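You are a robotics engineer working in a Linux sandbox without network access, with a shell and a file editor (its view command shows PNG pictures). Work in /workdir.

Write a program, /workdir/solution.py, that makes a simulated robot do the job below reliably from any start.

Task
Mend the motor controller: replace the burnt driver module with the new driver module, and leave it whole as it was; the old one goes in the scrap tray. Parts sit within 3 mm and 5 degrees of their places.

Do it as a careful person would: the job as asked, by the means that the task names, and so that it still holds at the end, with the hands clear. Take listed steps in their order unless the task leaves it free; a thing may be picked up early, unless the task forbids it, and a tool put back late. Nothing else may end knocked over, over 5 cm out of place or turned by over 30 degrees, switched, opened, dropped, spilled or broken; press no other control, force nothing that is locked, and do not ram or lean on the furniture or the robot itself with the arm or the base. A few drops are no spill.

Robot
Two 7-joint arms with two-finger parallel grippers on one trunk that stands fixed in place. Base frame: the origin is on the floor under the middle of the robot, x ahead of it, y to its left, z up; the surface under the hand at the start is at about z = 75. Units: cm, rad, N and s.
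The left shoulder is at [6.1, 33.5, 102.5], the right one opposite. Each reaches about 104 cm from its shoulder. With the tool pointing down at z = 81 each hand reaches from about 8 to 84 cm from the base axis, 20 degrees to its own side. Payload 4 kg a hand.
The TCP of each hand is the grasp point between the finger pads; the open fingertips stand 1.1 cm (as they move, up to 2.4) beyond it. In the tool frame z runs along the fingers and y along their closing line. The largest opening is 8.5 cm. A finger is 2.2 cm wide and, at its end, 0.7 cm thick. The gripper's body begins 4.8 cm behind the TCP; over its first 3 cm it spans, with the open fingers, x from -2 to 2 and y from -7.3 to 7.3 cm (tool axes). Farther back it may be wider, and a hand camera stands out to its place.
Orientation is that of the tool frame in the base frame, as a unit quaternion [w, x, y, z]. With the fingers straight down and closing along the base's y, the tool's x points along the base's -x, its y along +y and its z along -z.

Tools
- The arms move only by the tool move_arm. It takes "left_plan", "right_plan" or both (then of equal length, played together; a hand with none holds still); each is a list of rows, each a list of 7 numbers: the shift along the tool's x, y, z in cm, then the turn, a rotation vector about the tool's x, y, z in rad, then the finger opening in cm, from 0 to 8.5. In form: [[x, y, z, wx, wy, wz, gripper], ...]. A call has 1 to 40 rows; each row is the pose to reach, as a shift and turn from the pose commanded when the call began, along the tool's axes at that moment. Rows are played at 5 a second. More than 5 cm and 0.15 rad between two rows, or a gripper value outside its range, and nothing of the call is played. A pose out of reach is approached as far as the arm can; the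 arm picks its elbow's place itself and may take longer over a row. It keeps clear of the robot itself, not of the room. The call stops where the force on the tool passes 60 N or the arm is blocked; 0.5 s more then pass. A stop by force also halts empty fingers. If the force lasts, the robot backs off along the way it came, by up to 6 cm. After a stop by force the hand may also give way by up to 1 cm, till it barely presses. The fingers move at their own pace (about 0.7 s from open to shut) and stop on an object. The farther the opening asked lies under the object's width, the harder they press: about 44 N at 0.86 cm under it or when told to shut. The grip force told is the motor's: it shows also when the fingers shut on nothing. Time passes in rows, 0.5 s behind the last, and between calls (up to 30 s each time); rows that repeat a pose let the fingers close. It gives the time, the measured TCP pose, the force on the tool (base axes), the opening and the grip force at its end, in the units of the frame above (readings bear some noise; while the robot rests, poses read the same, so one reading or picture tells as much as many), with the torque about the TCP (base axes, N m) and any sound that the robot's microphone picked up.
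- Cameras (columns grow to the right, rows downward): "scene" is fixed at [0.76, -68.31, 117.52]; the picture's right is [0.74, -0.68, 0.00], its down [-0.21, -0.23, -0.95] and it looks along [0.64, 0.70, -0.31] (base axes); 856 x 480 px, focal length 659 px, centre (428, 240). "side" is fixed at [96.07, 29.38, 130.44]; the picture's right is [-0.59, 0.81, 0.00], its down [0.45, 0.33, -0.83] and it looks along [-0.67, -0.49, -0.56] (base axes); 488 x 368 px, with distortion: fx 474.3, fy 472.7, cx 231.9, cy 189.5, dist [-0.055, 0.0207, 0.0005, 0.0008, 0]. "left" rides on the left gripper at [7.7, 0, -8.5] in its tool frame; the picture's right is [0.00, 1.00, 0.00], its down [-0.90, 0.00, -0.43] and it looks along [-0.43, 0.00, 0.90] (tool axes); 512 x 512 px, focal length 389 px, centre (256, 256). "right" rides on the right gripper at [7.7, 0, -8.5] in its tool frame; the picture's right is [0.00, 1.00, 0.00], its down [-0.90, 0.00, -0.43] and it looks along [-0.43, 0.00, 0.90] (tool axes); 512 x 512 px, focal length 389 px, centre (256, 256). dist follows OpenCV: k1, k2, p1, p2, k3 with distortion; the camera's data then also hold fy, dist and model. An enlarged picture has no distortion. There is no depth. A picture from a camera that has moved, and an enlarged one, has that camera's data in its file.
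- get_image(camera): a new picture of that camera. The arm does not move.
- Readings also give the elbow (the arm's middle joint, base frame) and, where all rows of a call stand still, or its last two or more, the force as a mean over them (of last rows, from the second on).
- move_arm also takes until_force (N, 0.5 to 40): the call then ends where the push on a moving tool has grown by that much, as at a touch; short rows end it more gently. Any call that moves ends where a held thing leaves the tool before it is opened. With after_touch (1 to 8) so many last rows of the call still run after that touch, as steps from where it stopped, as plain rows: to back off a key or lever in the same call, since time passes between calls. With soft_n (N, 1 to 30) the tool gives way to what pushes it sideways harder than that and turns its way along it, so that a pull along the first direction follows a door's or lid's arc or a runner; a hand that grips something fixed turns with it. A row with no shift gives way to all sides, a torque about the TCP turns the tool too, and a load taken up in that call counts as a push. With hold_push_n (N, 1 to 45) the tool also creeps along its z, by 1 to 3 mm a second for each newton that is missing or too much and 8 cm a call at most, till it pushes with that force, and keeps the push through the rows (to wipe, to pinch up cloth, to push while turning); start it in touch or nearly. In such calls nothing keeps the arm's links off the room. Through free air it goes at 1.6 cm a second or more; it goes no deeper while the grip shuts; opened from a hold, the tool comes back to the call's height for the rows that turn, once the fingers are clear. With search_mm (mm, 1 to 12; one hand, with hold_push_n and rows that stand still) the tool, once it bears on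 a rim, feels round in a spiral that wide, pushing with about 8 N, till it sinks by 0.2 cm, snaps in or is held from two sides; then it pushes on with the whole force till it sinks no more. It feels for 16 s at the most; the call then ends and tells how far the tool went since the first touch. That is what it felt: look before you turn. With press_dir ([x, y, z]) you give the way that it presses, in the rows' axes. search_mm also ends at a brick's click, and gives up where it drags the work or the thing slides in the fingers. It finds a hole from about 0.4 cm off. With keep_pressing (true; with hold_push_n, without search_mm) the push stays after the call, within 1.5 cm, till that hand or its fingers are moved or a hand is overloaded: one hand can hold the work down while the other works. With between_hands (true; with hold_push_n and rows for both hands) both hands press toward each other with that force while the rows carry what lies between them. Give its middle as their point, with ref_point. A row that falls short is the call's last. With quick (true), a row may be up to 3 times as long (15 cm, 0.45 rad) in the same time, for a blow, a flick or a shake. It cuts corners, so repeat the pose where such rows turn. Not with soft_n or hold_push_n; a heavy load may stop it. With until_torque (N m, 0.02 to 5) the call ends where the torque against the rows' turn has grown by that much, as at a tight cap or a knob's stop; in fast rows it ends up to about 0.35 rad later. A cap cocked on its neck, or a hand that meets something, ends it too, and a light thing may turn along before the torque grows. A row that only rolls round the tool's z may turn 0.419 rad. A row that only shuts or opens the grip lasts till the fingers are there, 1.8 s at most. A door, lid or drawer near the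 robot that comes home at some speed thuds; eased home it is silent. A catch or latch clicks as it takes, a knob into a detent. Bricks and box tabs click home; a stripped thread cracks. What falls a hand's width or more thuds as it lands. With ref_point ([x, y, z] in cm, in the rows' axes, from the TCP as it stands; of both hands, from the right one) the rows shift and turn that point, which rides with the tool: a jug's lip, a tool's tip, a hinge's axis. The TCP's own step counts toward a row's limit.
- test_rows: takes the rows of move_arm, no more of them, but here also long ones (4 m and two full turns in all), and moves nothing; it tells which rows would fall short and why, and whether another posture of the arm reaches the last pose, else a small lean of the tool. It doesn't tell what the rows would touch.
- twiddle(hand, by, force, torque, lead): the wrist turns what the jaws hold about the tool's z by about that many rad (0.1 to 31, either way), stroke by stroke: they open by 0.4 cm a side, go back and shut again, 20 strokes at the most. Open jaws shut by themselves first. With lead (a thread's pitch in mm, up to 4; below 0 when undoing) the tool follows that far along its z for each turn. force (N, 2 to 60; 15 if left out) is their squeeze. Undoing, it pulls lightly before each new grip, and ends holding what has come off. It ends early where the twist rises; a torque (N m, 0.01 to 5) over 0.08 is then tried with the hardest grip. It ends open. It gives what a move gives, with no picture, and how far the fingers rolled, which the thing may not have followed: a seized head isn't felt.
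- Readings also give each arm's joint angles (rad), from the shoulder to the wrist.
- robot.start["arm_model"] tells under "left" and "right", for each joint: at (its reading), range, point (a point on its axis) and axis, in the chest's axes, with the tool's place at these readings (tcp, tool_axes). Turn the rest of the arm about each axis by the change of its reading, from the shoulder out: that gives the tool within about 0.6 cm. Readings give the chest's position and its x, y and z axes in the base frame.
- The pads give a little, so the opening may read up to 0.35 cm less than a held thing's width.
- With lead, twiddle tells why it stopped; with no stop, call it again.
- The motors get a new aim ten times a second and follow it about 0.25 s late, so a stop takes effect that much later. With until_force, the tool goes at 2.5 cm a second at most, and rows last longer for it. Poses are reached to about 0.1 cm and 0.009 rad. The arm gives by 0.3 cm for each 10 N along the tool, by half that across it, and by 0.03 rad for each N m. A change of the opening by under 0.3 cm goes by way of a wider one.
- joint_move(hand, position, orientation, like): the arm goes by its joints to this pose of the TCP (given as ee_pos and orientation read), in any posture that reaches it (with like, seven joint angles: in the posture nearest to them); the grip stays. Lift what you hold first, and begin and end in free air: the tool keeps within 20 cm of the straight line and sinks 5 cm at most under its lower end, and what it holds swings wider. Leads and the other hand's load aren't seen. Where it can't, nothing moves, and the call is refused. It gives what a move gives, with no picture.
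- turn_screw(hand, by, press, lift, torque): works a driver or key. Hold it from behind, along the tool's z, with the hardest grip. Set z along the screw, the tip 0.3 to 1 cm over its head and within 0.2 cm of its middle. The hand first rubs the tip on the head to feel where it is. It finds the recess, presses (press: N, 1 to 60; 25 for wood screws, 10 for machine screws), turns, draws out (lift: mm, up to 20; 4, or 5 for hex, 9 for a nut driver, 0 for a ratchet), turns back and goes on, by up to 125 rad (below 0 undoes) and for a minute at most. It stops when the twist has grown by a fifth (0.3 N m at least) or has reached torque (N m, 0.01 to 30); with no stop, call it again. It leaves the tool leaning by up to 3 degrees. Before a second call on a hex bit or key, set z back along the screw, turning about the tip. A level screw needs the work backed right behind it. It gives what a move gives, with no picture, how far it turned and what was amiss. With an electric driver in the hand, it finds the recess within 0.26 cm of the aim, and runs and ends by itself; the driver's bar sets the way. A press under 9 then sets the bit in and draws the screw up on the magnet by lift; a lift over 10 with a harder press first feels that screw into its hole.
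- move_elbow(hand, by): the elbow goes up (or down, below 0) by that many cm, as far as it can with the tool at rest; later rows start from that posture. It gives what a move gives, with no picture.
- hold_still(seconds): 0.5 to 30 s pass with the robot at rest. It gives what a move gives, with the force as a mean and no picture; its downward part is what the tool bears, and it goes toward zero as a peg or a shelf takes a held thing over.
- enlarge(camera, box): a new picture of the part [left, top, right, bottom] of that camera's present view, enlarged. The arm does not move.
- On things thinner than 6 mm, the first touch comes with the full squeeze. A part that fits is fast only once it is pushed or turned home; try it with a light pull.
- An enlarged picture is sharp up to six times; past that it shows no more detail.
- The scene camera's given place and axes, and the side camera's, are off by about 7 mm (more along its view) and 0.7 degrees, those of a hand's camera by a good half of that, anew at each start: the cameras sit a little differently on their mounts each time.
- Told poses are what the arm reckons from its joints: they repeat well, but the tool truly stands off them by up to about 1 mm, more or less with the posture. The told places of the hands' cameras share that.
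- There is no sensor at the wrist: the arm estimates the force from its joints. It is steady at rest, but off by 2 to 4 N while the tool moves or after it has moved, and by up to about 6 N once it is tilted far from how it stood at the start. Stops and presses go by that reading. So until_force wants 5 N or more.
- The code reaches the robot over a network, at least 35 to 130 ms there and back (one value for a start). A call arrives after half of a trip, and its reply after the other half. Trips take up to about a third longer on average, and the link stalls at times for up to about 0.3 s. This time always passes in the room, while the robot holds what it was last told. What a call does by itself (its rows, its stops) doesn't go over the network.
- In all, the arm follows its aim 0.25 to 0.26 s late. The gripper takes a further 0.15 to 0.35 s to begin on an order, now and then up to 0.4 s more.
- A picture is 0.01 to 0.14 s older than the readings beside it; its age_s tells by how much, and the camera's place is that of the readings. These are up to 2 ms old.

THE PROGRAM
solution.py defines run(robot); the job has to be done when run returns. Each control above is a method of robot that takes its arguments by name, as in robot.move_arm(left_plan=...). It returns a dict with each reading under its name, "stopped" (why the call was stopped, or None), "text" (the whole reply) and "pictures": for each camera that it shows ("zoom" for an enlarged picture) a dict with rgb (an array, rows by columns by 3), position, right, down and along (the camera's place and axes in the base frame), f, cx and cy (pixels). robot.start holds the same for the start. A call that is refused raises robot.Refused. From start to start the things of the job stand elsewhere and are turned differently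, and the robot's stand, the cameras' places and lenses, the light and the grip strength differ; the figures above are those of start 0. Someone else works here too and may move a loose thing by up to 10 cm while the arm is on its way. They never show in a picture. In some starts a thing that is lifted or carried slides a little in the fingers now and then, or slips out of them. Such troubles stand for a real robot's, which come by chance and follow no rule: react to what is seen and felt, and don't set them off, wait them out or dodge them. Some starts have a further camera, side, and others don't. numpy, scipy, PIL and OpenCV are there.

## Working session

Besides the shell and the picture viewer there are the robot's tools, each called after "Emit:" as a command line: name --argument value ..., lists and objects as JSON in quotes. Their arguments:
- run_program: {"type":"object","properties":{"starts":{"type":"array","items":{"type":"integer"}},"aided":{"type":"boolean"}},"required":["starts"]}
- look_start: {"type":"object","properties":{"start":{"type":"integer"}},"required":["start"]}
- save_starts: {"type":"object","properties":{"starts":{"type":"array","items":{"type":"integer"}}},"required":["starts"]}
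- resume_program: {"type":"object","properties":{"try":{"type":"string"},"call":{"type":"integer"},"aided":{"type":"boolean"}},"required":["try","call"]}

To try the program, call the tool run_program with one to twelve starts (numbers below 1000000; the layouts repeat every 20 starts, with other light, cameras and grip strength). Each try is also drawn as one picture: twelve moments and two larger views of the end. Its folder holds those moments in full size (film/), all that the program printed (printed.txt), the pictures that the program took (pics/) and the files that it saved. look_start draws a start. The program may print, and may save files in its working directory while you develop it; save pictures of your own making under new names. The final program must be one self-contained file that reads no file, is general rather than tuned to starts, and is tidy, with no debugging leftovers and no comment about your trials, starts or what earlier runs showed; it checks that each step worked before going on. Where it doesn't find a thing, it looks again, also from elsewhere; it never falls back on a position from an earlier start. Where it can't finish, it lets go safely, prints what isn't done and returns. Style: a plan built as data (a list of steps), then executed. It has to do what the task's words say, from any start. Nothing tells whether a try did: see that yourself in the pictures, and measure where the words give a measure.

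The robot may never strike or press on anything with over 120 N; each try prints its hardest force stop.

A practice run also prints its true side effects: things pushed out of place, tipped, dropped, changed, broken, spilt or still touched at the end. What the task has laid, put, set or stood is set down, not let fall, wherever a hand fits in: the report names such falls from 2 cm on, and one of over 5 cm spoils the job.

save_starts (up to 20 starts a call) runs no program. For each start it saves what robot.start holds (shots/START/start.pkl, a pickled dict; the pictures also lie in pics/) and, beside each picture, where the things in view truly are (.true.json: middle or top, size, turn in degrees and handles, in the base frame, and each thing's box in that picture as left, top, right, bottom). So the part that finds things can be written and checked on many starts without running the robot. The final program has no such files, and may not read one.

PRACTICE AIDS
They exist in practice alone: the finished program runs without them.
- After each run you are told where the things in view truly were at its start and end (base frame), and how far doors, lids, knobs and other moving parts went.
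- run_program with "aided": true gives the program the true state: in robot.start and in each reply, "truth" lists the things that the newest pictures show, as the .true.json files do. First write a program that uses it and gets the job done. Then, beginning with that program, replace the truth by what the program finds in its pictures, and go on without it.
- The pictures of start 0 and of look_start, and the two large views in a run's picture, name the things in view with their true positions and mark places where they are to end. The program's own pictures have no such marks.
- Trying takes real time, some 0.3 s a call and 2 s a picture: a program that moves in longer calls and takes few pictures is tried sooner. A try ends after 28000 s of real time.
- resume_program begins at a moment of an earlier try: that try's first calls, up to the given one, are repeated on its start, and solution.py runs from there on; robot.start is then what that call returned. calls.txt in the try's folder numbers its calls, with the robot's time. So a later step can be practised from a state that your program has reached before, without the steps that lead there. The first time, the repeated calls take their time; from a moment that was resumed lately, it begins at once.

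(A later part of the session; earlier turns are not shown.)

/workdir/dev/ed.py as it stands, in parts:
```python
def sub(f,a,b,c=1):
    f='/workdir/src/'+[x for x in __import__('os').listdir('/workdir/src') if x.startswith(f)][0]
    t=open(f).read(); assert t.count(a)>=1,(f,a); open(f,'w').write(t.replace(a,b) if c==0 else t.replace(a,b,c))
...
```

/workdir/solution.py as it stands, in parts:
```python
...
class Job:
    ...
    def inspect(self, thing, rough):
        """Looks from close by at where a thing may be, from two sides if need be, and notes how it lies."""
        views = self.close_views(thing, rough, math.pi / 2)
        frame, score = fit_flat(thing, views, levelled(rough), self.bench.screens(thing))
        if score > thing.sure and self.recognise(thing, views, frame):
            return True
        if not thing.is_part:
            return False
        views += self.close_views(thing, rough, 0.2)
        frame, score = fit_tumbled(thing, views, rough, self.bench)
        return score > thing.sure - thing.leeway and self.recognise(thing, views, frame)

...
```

```bash
cd /workdir && cat src/00_head.py src/25_things.py
```

```text
"""Replaces the burnt driver module of a motor controller.

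The guard and the heat sink come off, the burnt module goes into the scrap tray, the new
one into the socket, and the heat sink and the guard go back on. Things are found by
fitting their shapes to the edges in the hand cameras' pictures. Lengths are in cm.
"""
import math
from contextlib import suppress
from copy import copy
from dataclasses import dataclass, replace
from functools import cached_property
from itertools import product

import cv2
import numpy as np
from numpy.linalg import inv, norm
from scipy.spatial.transform import Rotation

# The work place
WORK_AREA = (52.0, 0.0, 75.0)   # about the middle of the bench in front of the robot
BOARD = 1.9                     # the controller's board, above the bench
TRAY_FLOOR = 0.4
FIN_LENGTH = 4.2
OVERVIEW, HOVER = 33.0, 12.0    # heights of the TCP for looking
LIFT = 6.7                      # about how far a part is lifted
HEADROOM = 0.5                  # under a carried part that has slid down

# The robot
WIDE_OPEN = 8.5
PAD_LENGTH = 2.8                # as much of a finger as is laid against a part
FINGER_PLAY = 1.6               # opening beyond a part's width
SQUEEZE = 1.0                   # opening under a part's width
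APPROACH = 4.0                  # the last of the way to a part, gone along the fingers
SLIDE = 2.1                     # how far a part may slide in the fingers
WRIST_TO_TCP = 31.0
FOLDED, REACH = 28.0, 72.0      # least and most from the shoulder to the wrist
HANDS_APART = 17.0              # least from the wrist to the other hand
EASY_WRIST = 2.3                # rad; the last joint's stops are at about 3
ASKEW = 0.2                     # rad; a part that turns so far in the fingers is gripped anew
TOUCH = 7.0                     # N
BRISK, STEADY, SLOW, CREEP = 3.5, 2.0, 0.4, 0.12    # cm for each row

# Fitting: how far off an edge is sought, round by round
FAR = (0.9, 0.6, 0.4, 0.25, 0.15, 0.1)
NEAR = (0.35, 0.2, 0.12, 0.1)
FAINT_EDGE = 0.025

# Fitting: how far a pose may shift along and turn about its own axes
FREE = (1, 1, 1, 0.3, 0.3, 0.3)
LEVEL = (1, 1, 1, 0.003, 0.003, 0.2)
FLAT = (1, 1, 0.02, 0.003, 0.003, 0.2)
GRIPPED = (0.3, 0.1, 0.01, 0.002, 0.002, 0.02)
SLIDING = (0.5, 0.1, 0.5, 0.002, 0.2, 0.02)

ROUNDS = 15                     # of looking and acting, for each step of the plan


# --------------------------------------------------------------------------
# The things and the plan
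# --------------------------------------------------------------------------

@dataclass(frozen=True, eq=False)
class Thing:
    """Its origin is under its middle, with x along its length."""
    name: str
    shape: Shape
    size: tuple
    tint: tuple             # ranges of redness, yellowness and lightness, against the bench
    face: float             # height at which that tint shows
    sure: float             # share of its edges that a picture has to bear out
    leeway: float = 0.0     # how much less will do in pictures from two sides
    waist: float = 0.0      # height about which it can be turned over and keep its outline
    bite: float = 0.0       # height down to which the fingertips reach
    seat: float = 0.0       # height of its seat in the controller
    guide: float = 0.0      # depth of the rim, socket or posts that lead it there
    push: float = 0.0       # force that takes it home, N
    snaps: bool = False

    @property
    def is_part(self):
        return self.seat > 0

    @property
    def radius(self):
        return math.hypot(*self.size[:2]) / 2

    @property
    def middle(self):
        return np.array([0, 0, self.size[2] / 2])

    @property
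    def corners(self):
        return lattice((-0.5, 0.5), (-0.5, 0.5), (0, 1)) * self.size

    @property
    def core(self):
        """Points so deep in it that no other thing can be there."""
        if len(self.shape.solids):
            return np.concatenate([lattice(*zip(low + 0.45, high - 0.45)) for low, high in self.shape.solids])
        x, y, z = self.corners[-1] - 0.5
        return np.r_[lattice(span(x, 0.4), span(y, 0.4), [z]), lattice((-x, x), (-y, y), [0.5])]

    def lying(self, turn):
        """Its pose when it is turned so and lies on a point at the origin."""
        frame = turn @ pose(-self.middle)
        return raised(frame, -apply(frame, self.corners)[:, 2].min())


WOOD = ((-0.09, 0.16), (-0.1, 0.3), (-0.6, 0.5))
BLUE = ((-1.2, -0.03), (-2, -0.38), (-1.8, 0.1))
RED = ((0.4, 3), (-1, 0.2), (-2, 0.1))
GOLD = ((-0.1, 0.5), (0.38, 3), (-2.2, 0.3))
GREY = ((-0.32, 0.03), (-0.36, -0.09), (-0.7, 0.8))
CLEAR = ((-0.3, 0.05), (-0.35, -0.015), (-0.8, -0.02))

CONTROLLER = Thing("motor controller", controller_shape(), (15, 10, 5), BLUE, face=BOARD, sure=0.62)
TRAY = Thing("scrap tray", tray_shape(), (10, 8.5, 2), RED, face=1.6, sure=0.5)
GUARD = Thing("clear guard", guard_shape(), (9, 5.6, 4.5), CLEAR, face=4, sure=0.58, leeway=0.08,
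              waist=2.25, bite=1.7, seat=BOARD, guide=0.4, push=14, snaps=True)
SINK = Thing("heat sink", sink_shape(), (7.2, 3.2, 2.1), GOLD, face=1, sure=0.68, leeway=0.05,
             bite=0.7, seat=BOARD + 1.8, guide=1.3, push=8)
NEW = Thing("new driver module", module_shape(), (4, 3, 1.8), GREY, face=1.4, sure=0.72,
            waist=1.205, bite=0.7, seat=BOARD, guide=0.6, push=20, snaps=True)
BURNT = replace(NEW, name="burnt driver module")

BENCH, SCRAP, SEAT = "aside on the bench", "into the scrap tray", "onto its seat"

PLAN = [
    (GUARD, BENCH),
    (SINK, BENCH),
    (BURNT, SCRAP),
    (NEW, SEAT),
    (SINK, SEAT),
    (GUARD, SEAT),
]
```

```bash
cd /workdir && cat src/30_fit.py src/40_find.py
```

```text
# --------------------------------------------------------------------------
# Pictures, and fitting shapes to their edges
# --------------------------------------------------------------------------

def fingertip(gap):
    """How far the fingertips stand beyond the TCP at an opening."""
    return math.sqrt(5.715 ** 2 - (gap / 2 - 0.58) ** 2) - 3.285


def camera_pose(picture):
    axes = np.stack([picture["right"], picture["down"], picture["along"]], 1)
    return pose(picture["position"], Rotation.from_matrix(axes).as_rotvec())


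class View:
    """A hand camera's picture, with the pose of the hand that took it."""

    def __init__(self, picture, mount, tool, gap):
        self.rgb = np.asarray(picture["rgb"], np.float32)
        self.pose = camera_pose(picture) @ mount
        self.f = picture["f"]
        self.centre = np.array([picture["cx"], picture["cy"]]) - 0.5
        self.tool = tool
        tip, side = fingertip(gap), gap / 2
        finger = [((-1.25, side - 0.1, -8), (1.25, side + 1.7, tip + 0.1)),
                  ((-1.6, side - 0.1, -8), (1.6, 8, tip - 3.6)),
                  ((-2.1, 0.9, -8), (2.1, 8, tip - 4.6))]
        self.fingers = np.array(finger + [np.sort(np.multiply(b, (1, -1, 1)), 0) for b in finger])
        self._tones = {}

    def project(self, points):
        local = (points - self.pose[:3, 3]) @ self.pose[:3, :3]
        return local[..., :2] / np.maximum(local[..., 2:], 1.0) * self.f + self.centre

    def project_shifted(self, points, shifts):
        """The points' pixels, for each of many shifts."""
        axes = self.pose[:3, :3] @ [[self.f, 0, 0], [0, self.f, 0], [*self.centre, 1]]
        x, y, depth = map(np.add.outer, np.float32(shifts @ axes).T, np.float32((points - self.pose[:3, 3]) @ axes).T)
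        return np.dstack([x / depth, y / depth])

    def scale(self, point):
        """Pixels for each cm at a point."""
        return self.f / max((point - self.pose[:3, 3]) @ self.pose[:3, 2], 1.0)

    def sees(self, points):
        pixels = self.project(points)
        inside = ((pixels > 3) & (pixels < np.array(self.rgb.shape[1::-1]) - 4)).all(-1)
        return inside & ~self.hidden(points, self.tool, self.fingers)

    def hidden(self, points, frame, boxes):
        """Which points lie behind any of the boxes, these being given in a frame."""
        back = inv(frame)
        start = apply(back, points)
        ray = apply(back, self.pose[:3, 3]) - start + 1e-9
        out = np.zeros(len(start), bool)
        for low, high in boxes:
            a, b = (low + 0.02 - start) / ray, (high - 0.02 - start) / ray
            out |= np.maximum(np.minimum(a, b).max(1), 0) < np.minimum(np.maximum(a, b).min(1), 1)
        return out

    def tones(self, blur):
        """Smoothed brightness and two hue channels, little changed by exposure."""
        level = round(2 * math.log2(max(blur, 0.7)))
        if level not in self._tones:
            mix = np.float32([[0.33, 0.34, 0.33], [0.8, 0, -0.8], [-0.4, 0.8, -0.4]])
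            smooth = cv2.GaussianBlur(self.rgb, (0, 0), 2 ** (level / 2))
            self._tones[level] = smooth @ mix.T / (self.rgb.mean() + 20)
        return self._tones[level]

    @cached_property
    def tints(self):
        """Redness, yellowness and lightness of each pixel, against those of the bench."""
        smooth = cv2.GaussianBlur(self.rgb, (0, 0), 1.2) + 8
        red, green, blue = np.log(smooth).transpose(2, 0, 1)
        light = np.log(smooth.mean(2))
        tints = np.dstack([red - green, green - blue, light])
        return tints - np.median(tints[light >= np.percentile(light, 50)], 0)

    def tinted(self, points, tint):
        low, high = np.transpose(tint)
        tints = sample(self.tints, self.project(points))
        return ((tints > low) & (tints < high)).all(-1)

    def edge_field(self, point):
        """The way that edges run around each pixel, as a vector of twice their normal's angle."""
        scale = self.scale(point)
        down, across = np.gradient(self.tones(0.05 * scale), axis=(0, 1))
        xx, yy, xy = (across ** 2).sum(2), (down ** 2).sum(2), (across * down).sum(2)
        field = np.dstack([xx - yy, 2 * xy]) / (xx + yy + (0.4 / scale) ** 2)[..., None]
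        return cv2.GaussianBlur(np.float32(field), (0, 0), 0.14 * scale)


def sample(image, pixels):
    flat = np.float32(pixels).reshape(-1, 2)
    rows = np.resize(flat, (len(flat) // 1024 + 1, 1024, 2))
    got = cv2.remap(image, rows, None, cv2.INTER_LINEAR, borderMode=cv2.BORDER_REPLICATE)
    return got.reshape(-1, image.shape[2])[:len(flat)].reshape(pixels.shape[:-1] + image.shape[2:])


def match_edges(view, shape, frame, reach, screens=()):
    """Looks across each visible edge sample for the picture's edge, up to reach cm off.

    Gives the samples, their normals in the picture, the pixels found and their trust.
    """
    points = apply(frame, shape.points)
    shown = view.sees(points) & shape.shows(view, frame)
    for other, place in screens:
        shown &= ~view.hidden(points, place, other.solids)
    points = points[shown]
    pixels = view.project(points)
    along = view.project(points + shape.runs[shown] @ frame[:3, :3].T) - pixels
    normals = along[:, ::-1] * (1, -1) / (norm(along, axis=1, keepdims=True) + 1e-9)
    wide = max(reach * view.scale(frame[:3, 3]), 2.5)
    step = max(wide / 10, 0.5)
    offsets = span(wide + step, step)
    probes = (pixels[:, None, None] + offsets[:, None, None] * normals[:, None, None]
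              + np.linspace(-1, 1, 5)[:, None] * along[:, None, None])
    profile = sample(view.tones(0.8 * step), probes).mean(2)
    slope = (profile[:, 2:] - profile[:, :-2]) * max(step, 1) / step
    strength = norm(slope, axis=2)
    bright = view.project(points + 0.1 * shape.bright[shown] @ frame[:3, :3].T) - pixels
    strength *= (bright * normals).sum(1)[:, None] * slope[..., 0] >= 0
    left, middle, right = strength[:, :-2], strength[:, 1:-1], strength[:, 2:]
    merit = middle / (middle + 0.15) * np.exp(-0.7 * (offsets[2:-2] / wide) ** 2)
    merit *= (middle >= left) & (middle > right)
    best = np.arange(len(points)), merit.argmax(1)
    left, middle, right = left[best], middle[best], right[best]
    shift = np.clip(0.5 * (right - left) / (2 * middle - left - right + 1e-9), -0.5, 0.5)
    found = pixels + (offsets[2:-2][best[1]] + shift * step)[:, None] * normals
    trust = middle ** 2 / (middle ** 2 + FAINT_EDGE ** 2) * (merit[best] > 0)
    return shape.points[shown], normals, found, trust


def solve(misses, trust, tolerance, values, spread):
    """Robust least squares, each value being drawn to zero by its spread."""
    free = np.flatnonzero(spread)
    miss = misses(values)
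    slopes = np.stack([(misses(values + 1e-4 * unit) - miss) / 1e-4
                       for unit in np.eye(len(values))[free]], 1)
    prior, change = 1 / spread[free] ** 2, np.zeros(len(free))
    for ease in (3, 2, 1.5, 1, 1):
        weight = trust / tolerance ** 2 / (1 + ((miss + slopes @ change) / (ease * tolerance)) ** 2) ** 2
        change = -np.linalg.solve(slopes.T * weight @ slopes + np.diag(prior),
                                  slopes.T @ (weight * miss) + prior * values[free])
    values = values.copy()
    values[free] += change
    return values


def fit_model(sightings, spread, reaches):
    """Finds the values that put shapes on their edges in all views.

    A sighting is (shape, view, place, screens), with place(values) the shape's pose.
    Gives the values, and the share of the visible edges that the pictures bear out.
    """
    spread = np.array(spread, float)
    values = np.zeros(len(spread))
    for reach in reaches:
        matches = [(view, place, *match_edges(view, shape, place(values), reach, screens))
                   for shape, view, place, screens in sightings]
        trust = np.concatenate([match[-1] for match in matches])
        if len(trust) < 12:
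            return values, 0.0
        scales = np.concatenate([np.full(len(points), view.scale(place(values)[:3, 3]))
                                 for view, place, points, *_ in matches])

        def misses(trial):
            return np.concatenate([((view.project(apply(place(trial), points)) - found) * normals).sum(1)
                                   for view, place, points, normals, found, _ in matches])

        tolerance = np.maximum(0.3 * reach * scales, 0.9)
        values = solve(misses, trust, tolerance, values, spread)
    return values, float(np.mean(trust * (abs(misses(values)) < tolerance)))


def fit(shape, views, guess, spread, reaches=NEAR, screens=()):
    """Refines a pose; spread is how far it may shift along and turn about its own axes."""
    def place(values):
        return guess @ pose(values[:3], values[3:])

    values, score = fit_model([(shape, view, place, screens) for view in views], spread, reaches)
    return place(values), score


def likeliest(shape, views, frames, shifts, keep):
    """Tries each pose at each of the shifts, or of its own ones; gives the few that agree best with the pictures."""
    fields = [view.edge_field(frames[0][:3, 3]) for view in views]
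    ranked = []
    for frame, moves in zip(frames, np.broadcast_to(shifts, (len(frames), *np.shape(shifts)[-2:]))):
        merit = np.zeros(len(moves))
        for view, field in zip(views, fields):
            points = apply(frame, shape.points)
            shown = np.flatnonzero(shape.shows(view, frame) & view.sees(points))
            shown = shown[::len(shown) // 60 + 1]
            points = points[shown]
            along = view.project(points + shape.runs[shown] @ frame[:3, :3].T) - view.project(points)
            angle = 2 * np.arctan2(along[:, 1], along[:, 0])
            met = sample(field, view.project_shifted(points, moves))
            merit -= (met[..., 0] @ np.cos(angle) + met[..., 1] @ np.sin(angle)) / (len(shown) + 1)
        ranked.append((merit.max(), pose(moves[merit.argmax()]) @ frame))
    return [frame for _, frame in sorted(ranked, key=lambda entry: -entry[0])[:keep]]


def likely_fits(shape, views, frames, shifts, spread, screens=(), keep=10):
    """Refines the likeliest of the shifted poses; the best comes first."""
    fits = [fit(shape, views, frame, spread, FAR[2:], screens)
            for frame in likeliest(shape, views, frames, shifts, keep)]
    return sorted(fits, key=lambda entry: -entry[1])


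# --------------------------------------------------------------------------
# Finding and recognising things
# --------------------------------------------------------------------------

def patches(thing, view, level, count=4):
    """Upright poses at which the picture shows a patch of the thing's tint and size."""
    cell = 0.25
    ahead = apply(view.pose, (0, 0, 0.5 * (view.pose[2, 3] - level)))
    across = span(34, cell)
    cells = lattice(ahead[0] + across, ahead[1] + across, [level + thing.face])
    mask = np.float32(view.tinted(cells, thing.tint) & view.sees(cells)).reshape(len(across), -1)
    around = span(thing.radius + 1.5, cell)
    yaws = np.arange(18) * math.pi / 18
    contrasts = []
    for yaw in yaws:
        local = apply(upright(0, 0, 0, -yaw), lattice(around, around, [0]))
        beyond = (abs(local) - np.divide(thing.size, 2))[:, :2].max(1).reshape(len(around), -1)
        inside, ring = beyond <= 0, (beyond > 0) & (beyond < 1)
        contrasts.append(cv2.filter2D(mask, -1, inside / inside.sum() - 0.7 * ring / ring.sum()).ravel())
    contrast, turn = np.max(contrasts, 0), yaws[np.argmax(contrasts, 0)]
    found = []
    while len(found) < count and contrast.max() > 0.25:
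        best = contrast.argmax()
        found.append(upright(*cells[best, :2], level, turn[best]))
        contrast[norm(cells - cells[best], axis=1) < thing.radius] = 0
    return found


def fit_flat(thing, views, guess, screens=()):
    """Fits a thing that stands level, roughly at the guessed place."""
    frames = [guess @ upright(0, 0, 0, yaw) for yaw in span(0.3, 0.06)]
    heights, spread = [0], FLAT
    if thing is CONTROLLER:
        frames += [frame @ HALF_TURN for frame in frames]
        heights, spread = span(1.5, 0.5), LEVEL
    shifts = lattice(span(1.8, 0.2), span(1.8, 0.2), heights)
    sought = likely_fits(thing.shape, views, frames, shifts, spread, screens, keep=3)[0]
    return max(fit(thing.shape, views, guess, spread, FAR[2:], screens), sought, key=lambda entry: entry[1])


def stands_out(thing, view, frame):
    """How much more of its tint shows on a thing than around it."""
    face = lattice(span(0.38, 0.095), span(0.38, 0.095), [1]) * (*thing.size[:2], thing.face)
    ring = np.array(disc(*apply(frame, thing.middle), thing.radius + 0.7, 24))[:, :3]
    return view.tinted(apply(frame, face), thing.tint).mean() - 1.5 * view.tinted(ring, thing.tint).mean()


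def view_share(thing, view, frame):
    return view.sees(apply(frame, thing.corners)).mean()


def candidates(thing, view, level, last=None):
    """Likely poses of a thing with their merits, the best first; last is where it was seen before."""
    fits = [fit_flat(thing, [view], patch) for patch in patches(thing, view, level)]
    if last is not None and thing.is_part:
        shifts = lattice(span(4, 0.25), span(4, 0.25), [0])
        for x, y in lattice(span(8, 8), span(8, 8)) + last[:2, 3]:
            frames = [upright(x, y, level, yaw) for yaw in np.arange(0, math.pi, 0.4 / thing.radius)]
            fits += likely_fits(thing.shape, [view], frames, shifts, FLAT, keep=2)[:1]
    rated = [(score + 0.5 * stands_out(thing, view, frame), frame) for frame, score in fits
             if view_share(thing, view, frame) > 0.6]
    found = []
    for merit, frame in sorted(rated, key=lambda entry: -entry[0]):
        if merit > thing.sure and all(apart(frame, other)[0] > 2 for other, _ in found):
            found.append((frame, merit))
    return found


def fit_tumbled(part, views, guess, bench):
    """Fits a part that may lie on any side, lean any way or rest on something else."""
    x, y, _ = apply(guess, part.middle)
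    leans = [pose(turn=turn) for turn in lattice(span(0.6, 0.2), span(0.6, 0.2), [0]) if norm(turn) < 0.7]
    kinds = [([face], 0.08, 2) for face in ON_EACH_FACE] + [(leans, 0.1, 10)]
    kinds += [(tilts, 0.2, 4) for tilts in np.array_split(all_tilts(140), 7)[1:]]
    nudges = lattice(*[span(1, 0.5)] * 3)
    starts = []
    for turns, step, keep in kinds:
        frames = [upright(x, y, bench.level, yaw) @ part.lying(turn)
                  for turn in turns for yaw in np.arange(0, math.pi, step)]
        for rough in likeliest(part.shape, views, frames, list(bench.landings(part, frames)), keep):
            around = [rough @ pose(part.middle, turn) @ pose(-part.middle) for turn in 0.14 * nudges]
            starts += [rough] + likeliest(part.shape, views, around, 0.3 * nudges, keep=1)
    fits = [fit(part.shape, views, start, FREE, FAR[2:], bench.screens(part)) for start in starts]
    possible = [(frame, score) for frame, score in fits if bench.ways_to_lie(part, frame)]
    return max(possible, key=lambda entry: entry[1], default=(guess, 0.0))


def fit_held(part, view, guess):
    """Fits a part in the fingers: where it was, unless the picture shows that it slid.

    A pose with the part's end seen edge on counts for less, as several edges then fit one line.
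    """
    def merit(entry):
        distance, angle = apart(entry[0], guess)
        edge_on = abs(abs(apply(inv(entry[0]), view.pose[:3, 3])[0]) - part.size[0] / 2) < 0.8
        return entry[1] - 0.1 * distance - 0.3 * angle - 0.25 * edge_on

    kept = fit(part.shape, [view], guess, GRIPPED)
    pivot = guess @ pose(part.middle)
    frames = [pivot @ pose(turn=(0, pitch, 0)) @ pose(-part.middle) for pitch in span(0.5, 0.05)]
    shifts = lattice(span(1.2, 0.15), [0], span(1.8, 0.15)) @ guess[:3, :3].T
    sunk = [fit(part.shape, [view], raised(guess, -by), SLIDING) for by in np.arange(0.3, SLIDE, 0.3)]
    slid = max(sunk + likely_fits(part.shape, [view], frames, shifts, SLIDING, keep=12), key=merit)
    return slid if merit(slid) > merit(kept) + 0.06 else kept


def by_its_lid(views, ways, last):
    """Which of two opposite poses the guard has, by where its lid dulls the colour of the bench.

    That shows poorly from the side, so a guard that was laid on its side is taken to face as it did.
    """
    frame, _ = poses = sorted(ways, key=lambda way: tilt_of(inv(last) @ way))
    if tilt_of(inv(last) @ frame) < 0.5 and abs(frame[2, 2]) < 0.3:
        return frame
    lid, *walls = GUARD.shape.slabs
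    across = span(12, 0.15)
    cells = lattice(across, across, [0]) + apply(frame, GUARD.middle)
    cells[:, 2] = apply(frame, GUARD.corners)[:, 2].min() - 0.1
    steps = []
    for view in views:
        red, yellow, light = sample(view.tints, view.project(cells)).T
        maps = np.column_stack([view.hidden(cells, way, [lid]) for way in poses]
                               + [sum(view.hidden(cells, frame, [wall]) for wall in walls), red + yellow])
        telling = view.sees(cells) & (light > -0.7)
        maps = np.where(telling[:, None], maps, np.nan).reshape(len(across), -1, 4)
        steps += [step.reshape(-1, 4) for step in (maps[3:] - maps[:-3], maps[:, 3:] - maps[:, :-3])]
    steps = np.nan_to_num(np.concatenate(steps))
    *lids, pane = np.linalg.lstsq(steps[:, :3], np.clip(steps[:, 3], -0.3, 0.3), rcond=None)[0]
    return poses[int(pane < -0.03 and lids[1] < lids[0] - 0.01)]


def by_its_plug(view, ways):
    """Which of two opposite poses a module has, by whether its upper side is dark within a light border."""
    face_up, plug_up = sorted(ways, key=tilt_of)
    if face_up[2, 2] < 0.7:
        return ways[0]
    areas = lattice(span(1.2, 0.2), span(0.6, 0.2), [0]), np.array(oblong(1.8, 1.3, 0.63, 0.2))[:, :3]
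    plug, border = (np.percentile(sample(view.tints, view.project(apply(plug_up, area)))[:, 2], 85) for area in areas)
    return plug_up if plug < border - 0.5 else face_up


def top_face(view, frame):
    """Points on a module's top, in its own frame, and their colours."""
    points = lattice(span(1.7, 0.04), span(1.2, 0.04), [NEW.size[2]])
    return points, sample(view.rgb, view.project(apply(frame, points))) + 8


def burn_mark(view, frame):
    """Share of a module's top that is dark brown."""
    _, colours = top_face(view, frame)
    warmth, light = np.log(colours[:, 0] / colours[:, 2]), colours.mean(1)
    return np.mean((warmth > np.median(warmth) + 0.2) & (light < 0.85 * np.median(light)))


def long_line_side(view, frame):
    """Above zero if the longer line of a module's print lies toward its +y."""
    points, colours = top_face(view, frame)
    light = colours.mean(1)
    ink = np.maximum(np.median(light) - light, 0) * (abs(points[:, :2]) < (1.3, 0.8)).all(1)
    ink = np.maximum(ink - 0.3 * ink.max(), 0) + 1e-9
    upper, lower = (np.average(points[half, 0] ** 2, weights=ink[half])
                    for half in (points[:, 1] > 0, points[:, 1] < 0))
    return upper - lower
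```

```bash
cd /workdir && cat src/50_arm.py src/60_bench.py
```

```text
# --------------------------------------------------------------------------
# One arm, with its gripper and camera
# --------------------------------------------------------------------------

class Trouble(Exception):
    """Something did not work this time."""


def pointing_down(position, yaw, lean=0.0):
    """A tool pose; at yaw 0 the camera is on the robot's side, and lean lowers it."""
    return upright(*position, yaw) @ pose(turn=(0, math.pi - lean, 0))


def steadied(tool):
    """A tool pose without its lean, if that is a large one."""
    if tool[2, 2] < -0.9:
        return tool
    return pointing_down(tool[:3, 3], swing_between(pointing_down((0, 0, 0), 0), tool))


def glide(start, target, swing, step, turn):
    """Poses on the straight way to a target, at most a step and a turn apart; the last comes twice."""
    shift = target[:3, 3] - start[:3, 3]
    tilt = turn_of(inv(start) @ upright(0, 0, 0, -swing) @ target)
    count = math.ceil(max(norm(shift) / step, (abs(swing) + norm(tilt)) / turn, 1))
    return [upright(*(start[:3, 3] + share * shift), share * swing) @ pose(-start[:3, 3])
            @ start @ pose(turn=share * tilt) for share in np.r_[1:count + 1, count] / count]


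class Arm:
    def __init__(self, robot, name):
        self.robot, self.name = robot, name
        model = robot.start["arm_model"][name]
        self.shoulder = np.add(robot.start["chest position"], model["point"][1])
        self.side = np.sign(self.shoulder[1])
        self.aside = pointing_down(self.shoulder + (32, 6.5 * self.side, 2.5), 1.1 * self.side)
        self.wrist_sense = -np.sign(np.dot(model["axis"][6], model["tool_axes"][2]))
        self.mount, self.calibrated = np.eye(4), False
        self.opening, self.shut = WIDE_OPEN, False
        self.view = self.wrist = self.wrist_pose = self.stopped = None
        self.sounds = []
        self.note(robot.start)
        self.lens = inv(self.pose) @ camera_pose(robot.start["pictures"][name])

    def note(self, reply):
        w, x, y, z = reply[f"{self.name}_orientation"]
        self.pose = pose(reply[f"{self.name}_ee_pos"], Rotation.from_quat([x, y, z, w]).as_rotvec())
        self.gap, self.joints = reply[f"{self.name}_finger_gap"], reply[f"{self.name}_joint angles"]
        if self.wrist is None or steadied(self.pose) is self.pose:
            self.wrist, self.wrist_pose = self.joints[6], self.pose
        self.sounds += [text for text in reply["text"].splitlines() if "heard" in text]

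    def heard(self, sound):
        return any(sound in text for text in self.sounds)

    def spare(self, tool):
        """How far the wrist is from the bounds of its reach at a tool pose, with the other hand aside."""
        wrist = apply(tool, (0, 0, -WRIST_TO_TCP))
        stretch, to_other = norm(wrist - self.shoulder), norm(wrist[:2] - self.aside[:2, 3] * (1, -1))
        return min(REACH - stretch, stretch - FOLDED, to_other - HANDS_APART)

    def wrist_at(self, tool):
        """About how the last joint would stand at a tool pose."""
        was, then = (math.atan2(*(frame[:3, 3] - self.shoulder)[1::-1]) for frame in (self.wrist_pose, tool))
        return wrap(self.wrist + self.wrist_sense * (swing_between(self.wrist_pose, tool) - then + was))

    def strain(self, tool):
        """How near the arm comes to its limits at a tool pose and above it."""
        spare, wrist = min(self.spare(tool), self.spare(raised(tool, LIFT))), abs(self.wrist_at(tool))
        return 0.15 * max(9 - spare, 0) + 3 * max(-spare, 0) + 0.1 * wrist + 3 * max(wrist - EASY_WRIST, 0)

    def viewpoint(self, position, yaw, lean=0.0):
        """A pose to look from, turned toward the arm's own side by as much of the yaw as is easy."""
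        wrist = self.wrist_at(pointing_down(position, yaw * self.side, lean))
        ease = self.wrist_sense * (np.clip(wrist, -EASY_WRIST, EASY_WRIST) - wrist)
        return pointing_down(position, yaw * self.side + ease, lean)

    def within_reach(self, tool):
        """The pose, shifted toward the shoulder or away from it as far as need be."""
        outward = (apply(tool, (0, 0, -WRIST_TO_TCP)) - self.shoulder) * (1, 1, 0)
        for shift in sorted(span(40, 0.3), key=abs):
            shifted = pose(shift * outward / norm(outward)) @ tool
            if self.spare(shifted) > 0:
                return shifted
        return tool

    def route(self, target, floor):
        """Legs that rise to at least the floor's height and cross over, with little lean, to above a target."""
        start, end = (at_height(tool, max(tool[2, 3], floor)) for tool in (self.pose, target))
        stops = [self.pose, start] + [self.within_reach(tool) for tool in (steadied(start), steadied(end), end)]
        swing = self.wrist_sense * (self.wrist_at(stops[3]) - self.wrist_at(stops[2]))
        swing += wrap(swing_between(stops[2], stops[3]) - swing)
        return [leg for leg in zip(stops, stops[1:], (0, 0, swing, 0))
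                if np.greater(apart(*leg[:2]), (0.3, 0.03)).any()]

    def plan(self, frames):
        """Rows for poses given from the present one; a turn goes on past a half turn without a jump."""
        rows, turn = [], np.zeros(3)
        for frame in frames:
            short = turn_of(frame)
            long = short * (1 - 2 * math.pi / (norm(short) + 1e-9))
            turn = long if norm(long - turn) < norm(short - turn) and norm(turn) > 2 else short
            rows.append(np.r_[frame[:3, 3], turn, self.opening].tolist())
        return {f"{self.name}_plan": rows}

    def reaches(self, target, floor):
        """Asks the robot whether the arm can follow the route and then go down to the target."""
        path = [frame for leg in self.route(target, floor) for frame in glide(*leg, 8, 0.5)[:-1]]
        return "fall short" not in self.robot.test_rows(**self.plan(inv(self.pose) @ (path + [target])))["text"]

    def play(self, frames, **limits):
        """Goes through poses given from the present one; tells whether the call was stopped."""
        reply = self.robot.move_arm(**self.plan(frames), **limits)
        self.note(reply)
        self.stopped = reply["stopped"]
        return bool(self.stopped)

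    def go(self, target, step, swing=0.0, **limits):
        """Goes straight to a pose, swinging so far about the vertical; tells whether it got there."""
        start = self.pose
        path = glide(start, target, swing, step, 0.13)
        for leg in np.array_split(path, math.ceil(len(path) / (20 if abs(swing) > 1 else 40))):
            if self.play(inv(start) @ leg, **limits):
                return False
            start = leg[-1]
        distance, angle = apart(self.pose, target)
        return distance < 0.7 and angle < 0.06

    def feel_to(self, target, step):
        """Goes to a pose unless it touches something; the force reads less truly when the hand leans."""
        return self.go(target, step, until_force=TOUCH * float(2 + target[2, 2]))

    def settle(self, target):
        """Works off the last millimetres to a pose."""
        for _ in range(3):
            distance, angle = apart(self.pose, target)
            if (distance < 0.06 and angle < 0.006) or not self.feel_to(target, 0.3):
                return

    def travel(self, target, floor, step):
        for _, stop, swing in self.route(target, floor):
            if not self.go(stop, step, swing):
                raise Trouble((self.stopped or f"the {self.name} hand fell short").split(";")[0])

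    def unwind(self):
        """Changes to the mirrored posture if the shoulder or the wrist is turned round toward its stops."""
        wound = [first for first in (0, 4) if abs(self.joints[first]) > math.pi / 2]
        if not wound:
            return
        like = np.array(self.joints)
        for first in wound:
            like[first:first + 3] = wrap(like[first:first + 3] * (1, -1, 1) + (math.pi, 0, math.pi))
        for tool in (self.aside, self.pose):
            with suppress(self.robot.Refused):
                orientation = np.roll(Rotation.from_matrix(tool[:3, :3]).as_quat(), 1)
                self.note(self.robot.joint_move(hand=self.name, position=tool[:3, 3].tolist(),
                                                orientation=orientation.tolist(), like=like.clip(-3, 3).tolist()))
                return

    def grip(self, opening, shut=False):
        self.opening, self.shut = min(opening, WIDE_OPEN), shut
        self.play([np.eye(4)] * 3)

    def look(self):
        picture = self.robot.get_image(camera=self.name)["pictures"][self.name]
        self.pose = camera_pose(picture) @ inv(self.lens)
        self.view = View(picture, self.mount, self.pose, self.gap)
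        return self.view

    def look_closely(self, point, radius):
        """The whole picture and, if the point shows in it, an enlargement around that."""
        view = self.look()
        middle, half = view.project(point), radius * view.scale(point)
        box = np.clip([middle - half, middle + half], 0, view.rgb.shape[1::-1]).astype(int)
        if (box[1] - box[0]).min() < half or half > 0.4 * len(view.rgb):
            return [view]
        picture = self.robot.enlarge(camera=self.name, box=box.ravel().tolist())["pictures"]["zoom"]
        return [view, View(picture, self.mount, self.pose, self.gap)]


def camera_mount(views, guess):
    """How the camera sits off its told place, from views of the controller and of the open fingers."""
    sightings = [(view, *fit_flat(CONTROLLER, [view], guess)) for view in views]
    sightings = [(view, levelled(frame)) for view, frame, score in sightings if score > 0.45]
    if len(sightings) < 3:
        raise Trouble("the motor controller doesn't show where it was")

    def as_told(view, values):
        return view.pose @ inv(pose(values[:3], values[3:6])) @ inv(view.pose)

    def controller(view, values):
        return as_told(view, values) @ sightings[0][1] @ upright(*values[6:])

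    def misses(values):
        return np.ravel([view.project(apply(controller(view, values), CONTROLLER.corners))
                         - view.project(apply(frame, CONTROLLER.corners)) for view, frame in sightings])

    spread = np.array([0.6, 0.6, 0.8, 0.012, 0.012, 0.012, 3, 3, 1, 0.1])
    rough = solve(misses, 1.0, 10.0, np.zeros(len(spread)), spread)
    edges = []
    for view, _ in sightings:
        bare = copy(view)
        bare.fingers = ()
        edges += [(CONTROLLER.shape, view, lambda more, view=view: controller(view, rough + more), ()),
                  (fingers_shape(), bare, lambda more, view=view: as_told(view, rough + more) @ view.tool, ())]
    more, score = fit_model(edges, spread, FAR[2:] + NEAR[1:])
    if score < CONTROLLER.sure:
        raise Trouble("the views of the motor controller don't agree")
    values = rough + more
    return pose(values[:3], values[3:6]), sightings[0][1] @ upright(*values[6:])


# --------------------------------------------------------------------------
# What is known of the bench, and ways to take hold of a part
# --------------------------------------------------------------------------

class Bench:
    def __init__(self):
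        self.level = WORK_AREA[2]
        self.places = {}
        self.seated = {BURNT, SINK, GUARD}
        self.fallen = set()
        self.overviews = []
        self.bad_spots = []

    def note(self, thing, frame):
        self.places[thing] = frame
        if thing is CONTROLLER:
            self.places.update({part: self.seat_of(part) for part in self.seated})

    def seat_of(self, part):
        return raised(self.places[CONTROLLER], part.seat)

    def top(self, part):
        """Height of the highest known thing other than the part."""
        return max((apply(frame, thing.corners)[:, 2].max()
                    for thing, frame in self.places.items() if thing is not part), default=self.level)

    def screens(self, thing):
        """The other shapes, which may hide some of a thing."""
        return [(other.shape, frame) for other, frame in self.places.items() if other is not thing]

    def occupied(self, points, part):
        """Which of the points lie in a known thing other than the part."""
        inside = np.zeros(len(points), bool)
        for thing, frame in self.places.items():
            if thing is not part:
                local = apply(inv(frame), points)
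                for low, high in thing.shape.solids if len(thing.shape.solids) else [thing.corners[[0, -1]]]:
                    inside |= ((local > low) & (local < high)).all(1)
        return inside

    def landings(self, part, frames):
        """For each pose on the bench, the shifts that put the part on what is known to be near, or a bit above."""
        cell, half = 0.15, 9
        across, middle = span(half, cell), apply(frames[0], part.middle)[:2]
        heights = self.level + np.arange(0, 6.5, 0.2)
        filled = self.occupied(lattice(middle[0] + across, middle[1] + across, heights), part)
        relief = np.where(filled.reshape(len(across), len(across), -1), heights, self.level).max(2)
        sideways, above = lattice(span(1.8, 0.3), span(1.8, 0.3)), lattice([0], [0], np.arange(-0.4, 2.5, 0.4))
        for frame in frames:
            core = apply(frame, part.core)
            row, column = np.rint((core[:, None, :2] + sideways - middle + half) / cell).astype(int).T
            lift = (relief[row, column] - core[:, 2]).max(1, initial=0)
            yield (np.c_[sideways, lift] + above[:, None]).reshape(-1, 3)

    def crowding(self, points, part):
        """How badly a hand would be placed: in a known thing, or far back among the tools."""
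        beyond = points[:, 0].max() - self.places[CONTROLLER][0, 3]
        return 6 * self.occupied(points, part).any() + 0.2 * max(beyond - 24, 0)

    def ways_to_lie(self, part, frame):
        """The poses that look like this one and leave the part neither in the bench nor in another thing.

        Only a part that has fallen can be upside down.
        """
        ways = [frame, frame @ pose((0, 0, 2 * part.waist), (math.pi, 0, 0))] if part.waist else [frame]
        ways = [way for way in ways if part in self.fallen or way[2, 2] > -0.5]
        cores = [apply(raised(way, 0.2), part.core) for way in ways]
        return [way for way, core in zip(ways, cores)
                if core[:, 2].min() > self.level and not self.occupied(core, part).any()]

    def free_spot(self, part, arm):
        """A point of the bench near the part: with bare wood around, well within reach and far from the edge."""
        cell = 0.5
        across = span(32, cell)
        cells = lattice(across, across, [0]) + (*self.places[CONTROLLER][:2, 3], self.level)
        taken = np.ones(len(cells), bool)
        for view in self.overviews:
            taken = np.where(view.sees(cells), ~view.tinted(cells, WOOD), taken)
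        for thing, frame in self.places.items():
            if thing is not part:
                taken |= (abs(apply(inv(levelled(frame)), cells)) < np.divide(thing.size, 2))[:, :2].all(1)
        for spot in self.bad_spots:
            taken |= norm(cells - spot, axis=1) < 4
        _, blots = cv2.connectedComponents(np.pad(np.uint8(taken).reshape(len(across), -1), 1, constant_values=1))
        bare = (blots == 0) | (np.bincount(blots.ravel())[blots] < 4)
        room = cell * cv2.distanceTransform(np.uint8(bare), cv2.DIST_L2, 5)[1:-1, 1:-1].ravel() - part.radius
        way = norm(cells - self.places[part][:3, 3], axis=1)
        strain = np.maximum(abs(norm((cells - arm.shoulder)[:, :2], axis=1) - 47) - 13, 0)
        toward_edge = np.maximum(WORK_AREA[0] - 4 - cells[:, 0], 0)
        roominess = np.minimum(room, 4) + 2 * np.minimum(room, 2)
        best = np.argmax(roominess - 0.07 * way - 0.25 * strain - 0.15 * toward_edge)
        if room[best] < 0.5:
            raise Trouble("no free spot shows on the bench")
        return cells[best]


@dataclass
class Grasp:
    tool: np.ndarray    # in the part's frame
    width: float
    rest: np.ndarray    # how the part can be set down from it, on a point at the origin
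    regrasps: int       # how many more it then takes to stand it upright
    square: bool        # from straight above and across, as the controller leaves room for

    def hand_at(self, frame):
        """Points that fill the opened hand when the part is at a pose."""
        return apply(frame @ self.tool, hand_points(self.width))


def hand_points(width):
    """Points in the fingers, the gripper's body and the camera, with the fingers opened for a width."""
    finger = lattice(span(1.2, 0.4), np.arange(0.2, 5, 0.4), np.arange(0, 6.1, 0.4))
    finger = finger[finger[:, 1] < FINGER_PLAY / 2 + np.interp(finger[:, 2], (0, 2, 4, 6), (1.1, 1.5, 2.2, 4))]
    finger = finger * (1, 1, -1) + (0, width / 2, fingertip(width))
    return np.r_[finger, finger * (1, -1, 1),
                 lattice((-2.2, 2.2), span(7.5, 1.5), (-4.8, -6.5)),
                 lattice((-5, 5), span(6, 1.5), np.arange(-20, -7, 1.5)),
                 lattice((6, 8, 10), (-2, 0, 2), [-6.5])]


def leans_too_far(tool):
    """Whether the hand or its camera would come too near the bench."""
    return not (-0.53 < tool[2, 0] < 0.89 and abs(tool[2, 1]) < 0.72 and tool[2, 2] < -0.45)


def lifted_clear(tool, width, lying, height):
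    """A grasp, shifted up till the fingertips stay above a height when the part lies so."""
    half = (width + FINGER_PLAY) / 2 + 0.7
    tips = apply(lying @ tool, lattice((-1.1, 1.1), (-half, half), [fingertip(width)]))
    return inv(lying) @ raised(lying @ tool, max(height - tips[:, 2].min(), 0))


def grasps_of(part, frame):
    """All ways to take a part as it lies and to set it down on one of its faces."""
    ground = apply(frame, part.corners)[:, 2].min()
    for turn, lean in product(CUBE_TURNS, np.arange(-2, 4) * math.pi / 12):
        tool = pose(part.middle) @ turn @ pose(turn=(0, lean, 0))
        width = abs(tool[:3, 1]) @ part.size
        if part is SINK and tool[0, 1] and tool[2, 2] < -0.4:
            width = FIN_LENGTH
        if width > WIDE_OPEN or leans_too_far(frame @ tool):
            continue
        entry = 1 / max(2 * abs(tool[:3, 2]) / part.size)
        tool = tool @ pose((0, 0, min(part.middle[2] - part.bite, PAD_LENGTH - entry) - fingertip(width)))
        for face in ON_EACH_FACE:
            rest = part.lying(face)
            topples = part is SINK and face[2, 0]
            if not topples and not leans_too_far(rest @ tool):
                on_side = face[2, 1] and part.size[0] > WIDE_OPEN
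                regrasps = 2 if on_side else 1 - face[2, 2]
                clear = lifted_clear(lifted_clear(tool, width, rest, 0.68), width, frame, ground + 0.4)
                yield Grasp(clear, width, rest, regrasps, square=bool(tool[1, 1] and tool[2, 2] < -0.99))
```

```bash
cd /workdir && python - <<'E'
exec(open('dev/ed.py').read())
sub('70','return score > thing.sure - thing.leeway and self','return score > thing.sure - thing.leeway * abs(frame[2, 2]) and self')
sub('25','# how much less will do in pictures from two sides','# how much less will do when it lies level, in pictures from two sides')
sub('25','sure=0.58, leeway=0.08','sure=0.57, leeway=0.05')
sub('25','sure=0.68, leeway=0.05,','sure=0.68, leeway=0.03,')
E
dev/build.sh final; awk 'length>120' solution.py; grep -n "print(\|open(\|imwrite\|truth\|pickle\|\.save" solution.py; cat src/10_geometry.py src/20_shapes.py
```

```text
1539 solution.py
1487:                print(f"Trying again: {trouble}.")
1534:            print(f"Done: the {part.name} {goal}.")
1536:        print(f"Giving up: {trouble}.")
1538:            print(f"Not done: the {part.name} {goal}.")
# --------------------------------------------------------------------------
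# Geometry: poses are 4 x 4 matrices, lengths are cm
# --------------------------------------------------------------------------

def pose(position=(0, 0, 0), turn=(0, 0, 0)):
    out = np.eye(4)
    out[:3, :3] = cv2.Rodrigues(np.array(turn, float))[0]
    out[:3, 3] = position
    return out


def turn_of(frame):
    return Rotation.from_matrix(frame[:3, :3]).as_rotvec()


def yaw_of(frame):
    return math.atan2(frame[1, 0], frame[0, 0])


def tilt_of(frame):
    return math.acos(np.clip(frame[2, 2], -1, 1))


def upright(x, y, z, yaw=0.0):
    return pose((x, y, z), (0, 0, yaw))


def levelled(frame):
    return upright(*frame[:3, 3], yaw_of(frame))


def raised(frame, by):
    return pose((0, 0, by)) @ frame


def at_height(frame, z):
    return raised(frame, z - frame[2, 3])


def apply(frame, points):
    return np.asarray(points, float) @ frame[:3, :3].T + frame[:3, 3]


def apart(a, b):
    """Distance and angle between two poses."""
    return norm(a[:3, 3] - b[:3, 3]), norm(turn_of(inv(a) @ b))


def swing_between(a, b):
    """How far one pose is turned from another about the vertical."""
    *_, z, w = Rotation.from_matrix(b[:3, :3] @ a[:3, :3].T).as_quat()
    return 2 * math.atan2(z, w)


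def wrap(angle, period=2 * math.pi):
    return (angle + period / 2) % period - period / 2


def lattice(*axes):
    return np.stack(np.meshgrid(*axes, indexing="ij"), -1).reshape(-1, len(axes)).astype(float)


def span(half, step):
    count = int(round(half / step))
    return np.arange(-count, count + 1) * step


def all_tilts(count):
    """Turns that point the z axis evenly all ways, from up to down."""
    steps = np.arange(count) + 0.5
    tilts, ways = np.arccos(1 - 2 * steps / count), steps * math.pi * (3 - math.sqrt(5))
    return [pose(turn=(tilt * math.cos(way), tilt * math.sin(way), 0)) for tilt, way in zip(tilts, ways)]


HALF_TURN = upright(0, 0, 0, math.pi)
CUBE_TURNS = [pose(turn=turn).round() for turn in Rotation.create_group("O").as_rotvec()]
ON_EACH_FACE = [pose(turn=np.multiply(turn, math.pi / 2)).round()
                for turn in ((0, 0, 0), (1, 0, 0), (-1, 0, 0), (0, 1, 0), (0, -1, 0), (2, 0, 0))]


# --------------------------------------------------------------------------
# Shapes of the things, as edges that show in a picture
# --------------------------------------------------------------------------

def line(start, end, step, bright=(0, 0, 0)):
    """Edge samples: point, half of the stretch it stands for, way to the brighter side."""
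    start, end = np.array(start, float), np.array(end, float)
    count = max(int(round(norm(end - start) / step)), 1)
    run = (end - start) / (count + 0.5)
    return [np.r_[start + (k + 0.75) * run, run / 2, bright] for k in range(count)]


def oblong(half_x, half_y, z, step, x=0.0, y=0.0, bright=0):
    """Level outline; bright is 1 if it is brighter outside, -1 if inside."""
    ring = np.array([(1, 1), (-1, 1), (-1, -1), (1, -1), (1, 1)])
    ends = [(x + a * half_x, y + b * half_y, z) for a, b in ring]
    return [row for k in range(4)
            for row in line(ends[k], ends[k + 1], step, np.r_[ring[k] + ring[k + 1], 0] * bright)]


def block(half_x, half_y, bottom, top, step, x=0.0, y=0.0):
    rows = oblong(half_x, half_y, bottom, step, x, y) + oblong(half_x, half_y, top, step, x, y)
    for a, b in lattice((x - half_x, x + half_x), (y - half_y, y + half_y)):
        rows += line((a, b, bottom), (a, b, top), step)
    return rows


def disc(x, y, z, radius, count, bright=-1):
    rows = []
    for angle in np.arange(count) * 2 * math.pi / count:
        c, s = math.cos(angle), math.sin(angle)
        rows.append([x + radius * c, y + radius * s, z,
                     -0.2 * radius * s, 0.2 * radius * c, 0, bright * c, bright * s, 0])
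    return rows


def solid(half_x, half_y, bottom, top, x=0.0, y=0.0):
    return (x - half_x, y - half_y, bottom), (x + half_x, y + half_y, top)


class Shape:
    """Edge samples, and the opaque boxes that can hide them."""

    def __init__(self, edges, solids=(), lift=0.0):
        points, self.runs, self.bright = np.split(np.array(edges, float), 3, axis=1)
        self.points = points + (0, 0, lift)
        self.solids = np.reshape(solids, (-1, 2, 3)) + (0, 0, lift)

    def shows(self, view, frame):
        return ~view.hidden(apply(frame, self.points), frame, self.solids)


class Panes(Shape):
    """Clear slabs: they hide nothing, and only the outline of each one shows."""

    def __init__(self, slabs, step):
        self.slabs = np.array(slabs)
        edges, faces = [], []
        for low, high in self.slabs:
            middle, half = (low + high) / 2, (high - low) / 2
            for row in block(*half[:2], low[2], high[2], step, *middle[:2]):
                if norm(row[3:6]) > step / 4:
                    edges.append(row)
                    faces.append(np.trunc(1.001 * (row[:3] - middle) / half))
        super().__init__(edges)
        self.faces = np.array(faces)

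    def shows(self, view, frame):
        to_eye = apply(inv(frame), view.pose[:3, 3]) - self.points
        return (to_eye * self.faces > 0).sum(1) == 1


def controller_shape():
    """Board, rim, green terminal, corner dots and capacitors; heights are from the board."""
    edges = oblong(7.13, 4.62, 0, 0.6) + oblong(4.78, 3.07, 0, 0.6, bright=1)
    edges += oblong(0.53, 2.4, 1.21, 0.6, x=6.065)
    solids = [solid(7.5, 5, -1.9, -0.2), solid(4.75, 3.05, 0, 0.28), solid(0.53, 2.4, 0, 1.18, x=6.065)]
    solids += [solid(1.75, 1.15, 0, 0.45)] + [solid(0.25, 0.25, 0, 3.1, x) for x in (-3, 3)]
    for x, y in lattice((-6.71, 6.71), (-4.21, 4.21)):
        edges += disc(x, y, 0, 0.26, 12)
    for y in (-2.0, 0, 2.0):
        edges += disc(-6.115, y, 1.7, 0.505, 16)
        solids.append(solid(0.65, 0.65, 0, 1.65, -6.115, y))
    for y in 0.762 * (np.arange(6) - 2.5):
        edges += disc(6.065, y, 1.21, 0.19, 6, bright=0)
    return Shape(edges, solids, lift=BOARD)


def sink_shape():
    edges = []
    for side in (-1, 1):
        edges += disc(3.005 * side, 0, 0.48, 0.375, 12, bright=0)
        edges += line((-2, 1.6 * side, 2.08), (2, 1.6 * side, 2.08), 0.3)
        for z in (0, 0.48):
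            edges += line((3.6 * side, -1.5, z), (3.6 * side, 1.5, z), 0.2)
        for end in (-1, 1):
            edges += line((2.1 * end, 1.6 * side, 0.5), (2.1 * end, 1.6 * side, 2), 0.3)
            for z in (0, 0.48):
                edges += line((2.1 * end, 1.6 * side, z), (3.5 * end, 1.6 * side, z), 0.25)
        for y in span(1.515, 0.505):
            edges += line((2.1 * side, y - 0.06, 2.08), (2.1 * side, y + 0.06, 2.08), 0.06)
        for y in span(1.01, 0.505) + 0.084 * side:
            edges += line((-2, y, 2.08), (2, y, 2.08), 1.3)
    return Shape(edges, [solid(3.59, 1.59, 0.01, 0.47), solid(2.09, 1.59, 0.01, 2.07)])


def module_shape():
    """A grey body over a black plug."""
    edges = block(1.985, 1.487, 0.63, 1.78, 0.2) + oblong(1.5, 0.9, 0.6, 0.3, bright=1)
    return Shape(edges, [solid(1.98, 1.48, 0.63, 1.78), solid(1.5, 0.9, 0, 0.6)])


def guard_shape():
    """A lid on four walls."""
    slabs = [solid(4.5, 2.8, 4.25, 4.5)]
    for side in (-1, 1):
        slabs += [solid(4.5, 0.125, 0, 4.5, y=2.675 * side), solid(0.125, 2.8, 0, 4.5, x=4.375 * side)]
    return Panes(slabs, 0.6)


def tray_shape():
    """The straight stretches of its rim, and its walls."""
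    edges, walls = [], []
    for side in (-1, 1):
        edges += line((-3.6, 4.22 * side, 1.9), (3.6, 4.22 * side, 1.9), 0.4)
        edges += line((4.97 * side, -2.9, 1.9), (4.97 * side, 2.9, 1.9), 0.4)
        walls += [solid(4.9, 0.15, 0, 1.85, y=4.05 * side), solid(0.15, 4.15, 0, 1.85, x=4.8 * side)]
    return Shape(edges, walls)


def fingers_shape():
    """Outline of the wide open fingertips, in the tool's frame."""
    edges = []
    for side in (-1, 1):
        y = side * WIDE_OPEN / 2
        edges += line((-1.046, y, -2.3), (-1.046, y, 0.4), 0.2, (-1, 0, 0))
        edges += line((-0.6, y, 1.0), (0.6, y, 1.0), 0.15, (0, 0, 1))
        edges += line((1.046, y + 0.1 * side, 0.78), (1.046, y + 0.6 * side, 0.78), 0.05, (1, 0, 1))
    return Shape(edges)
```

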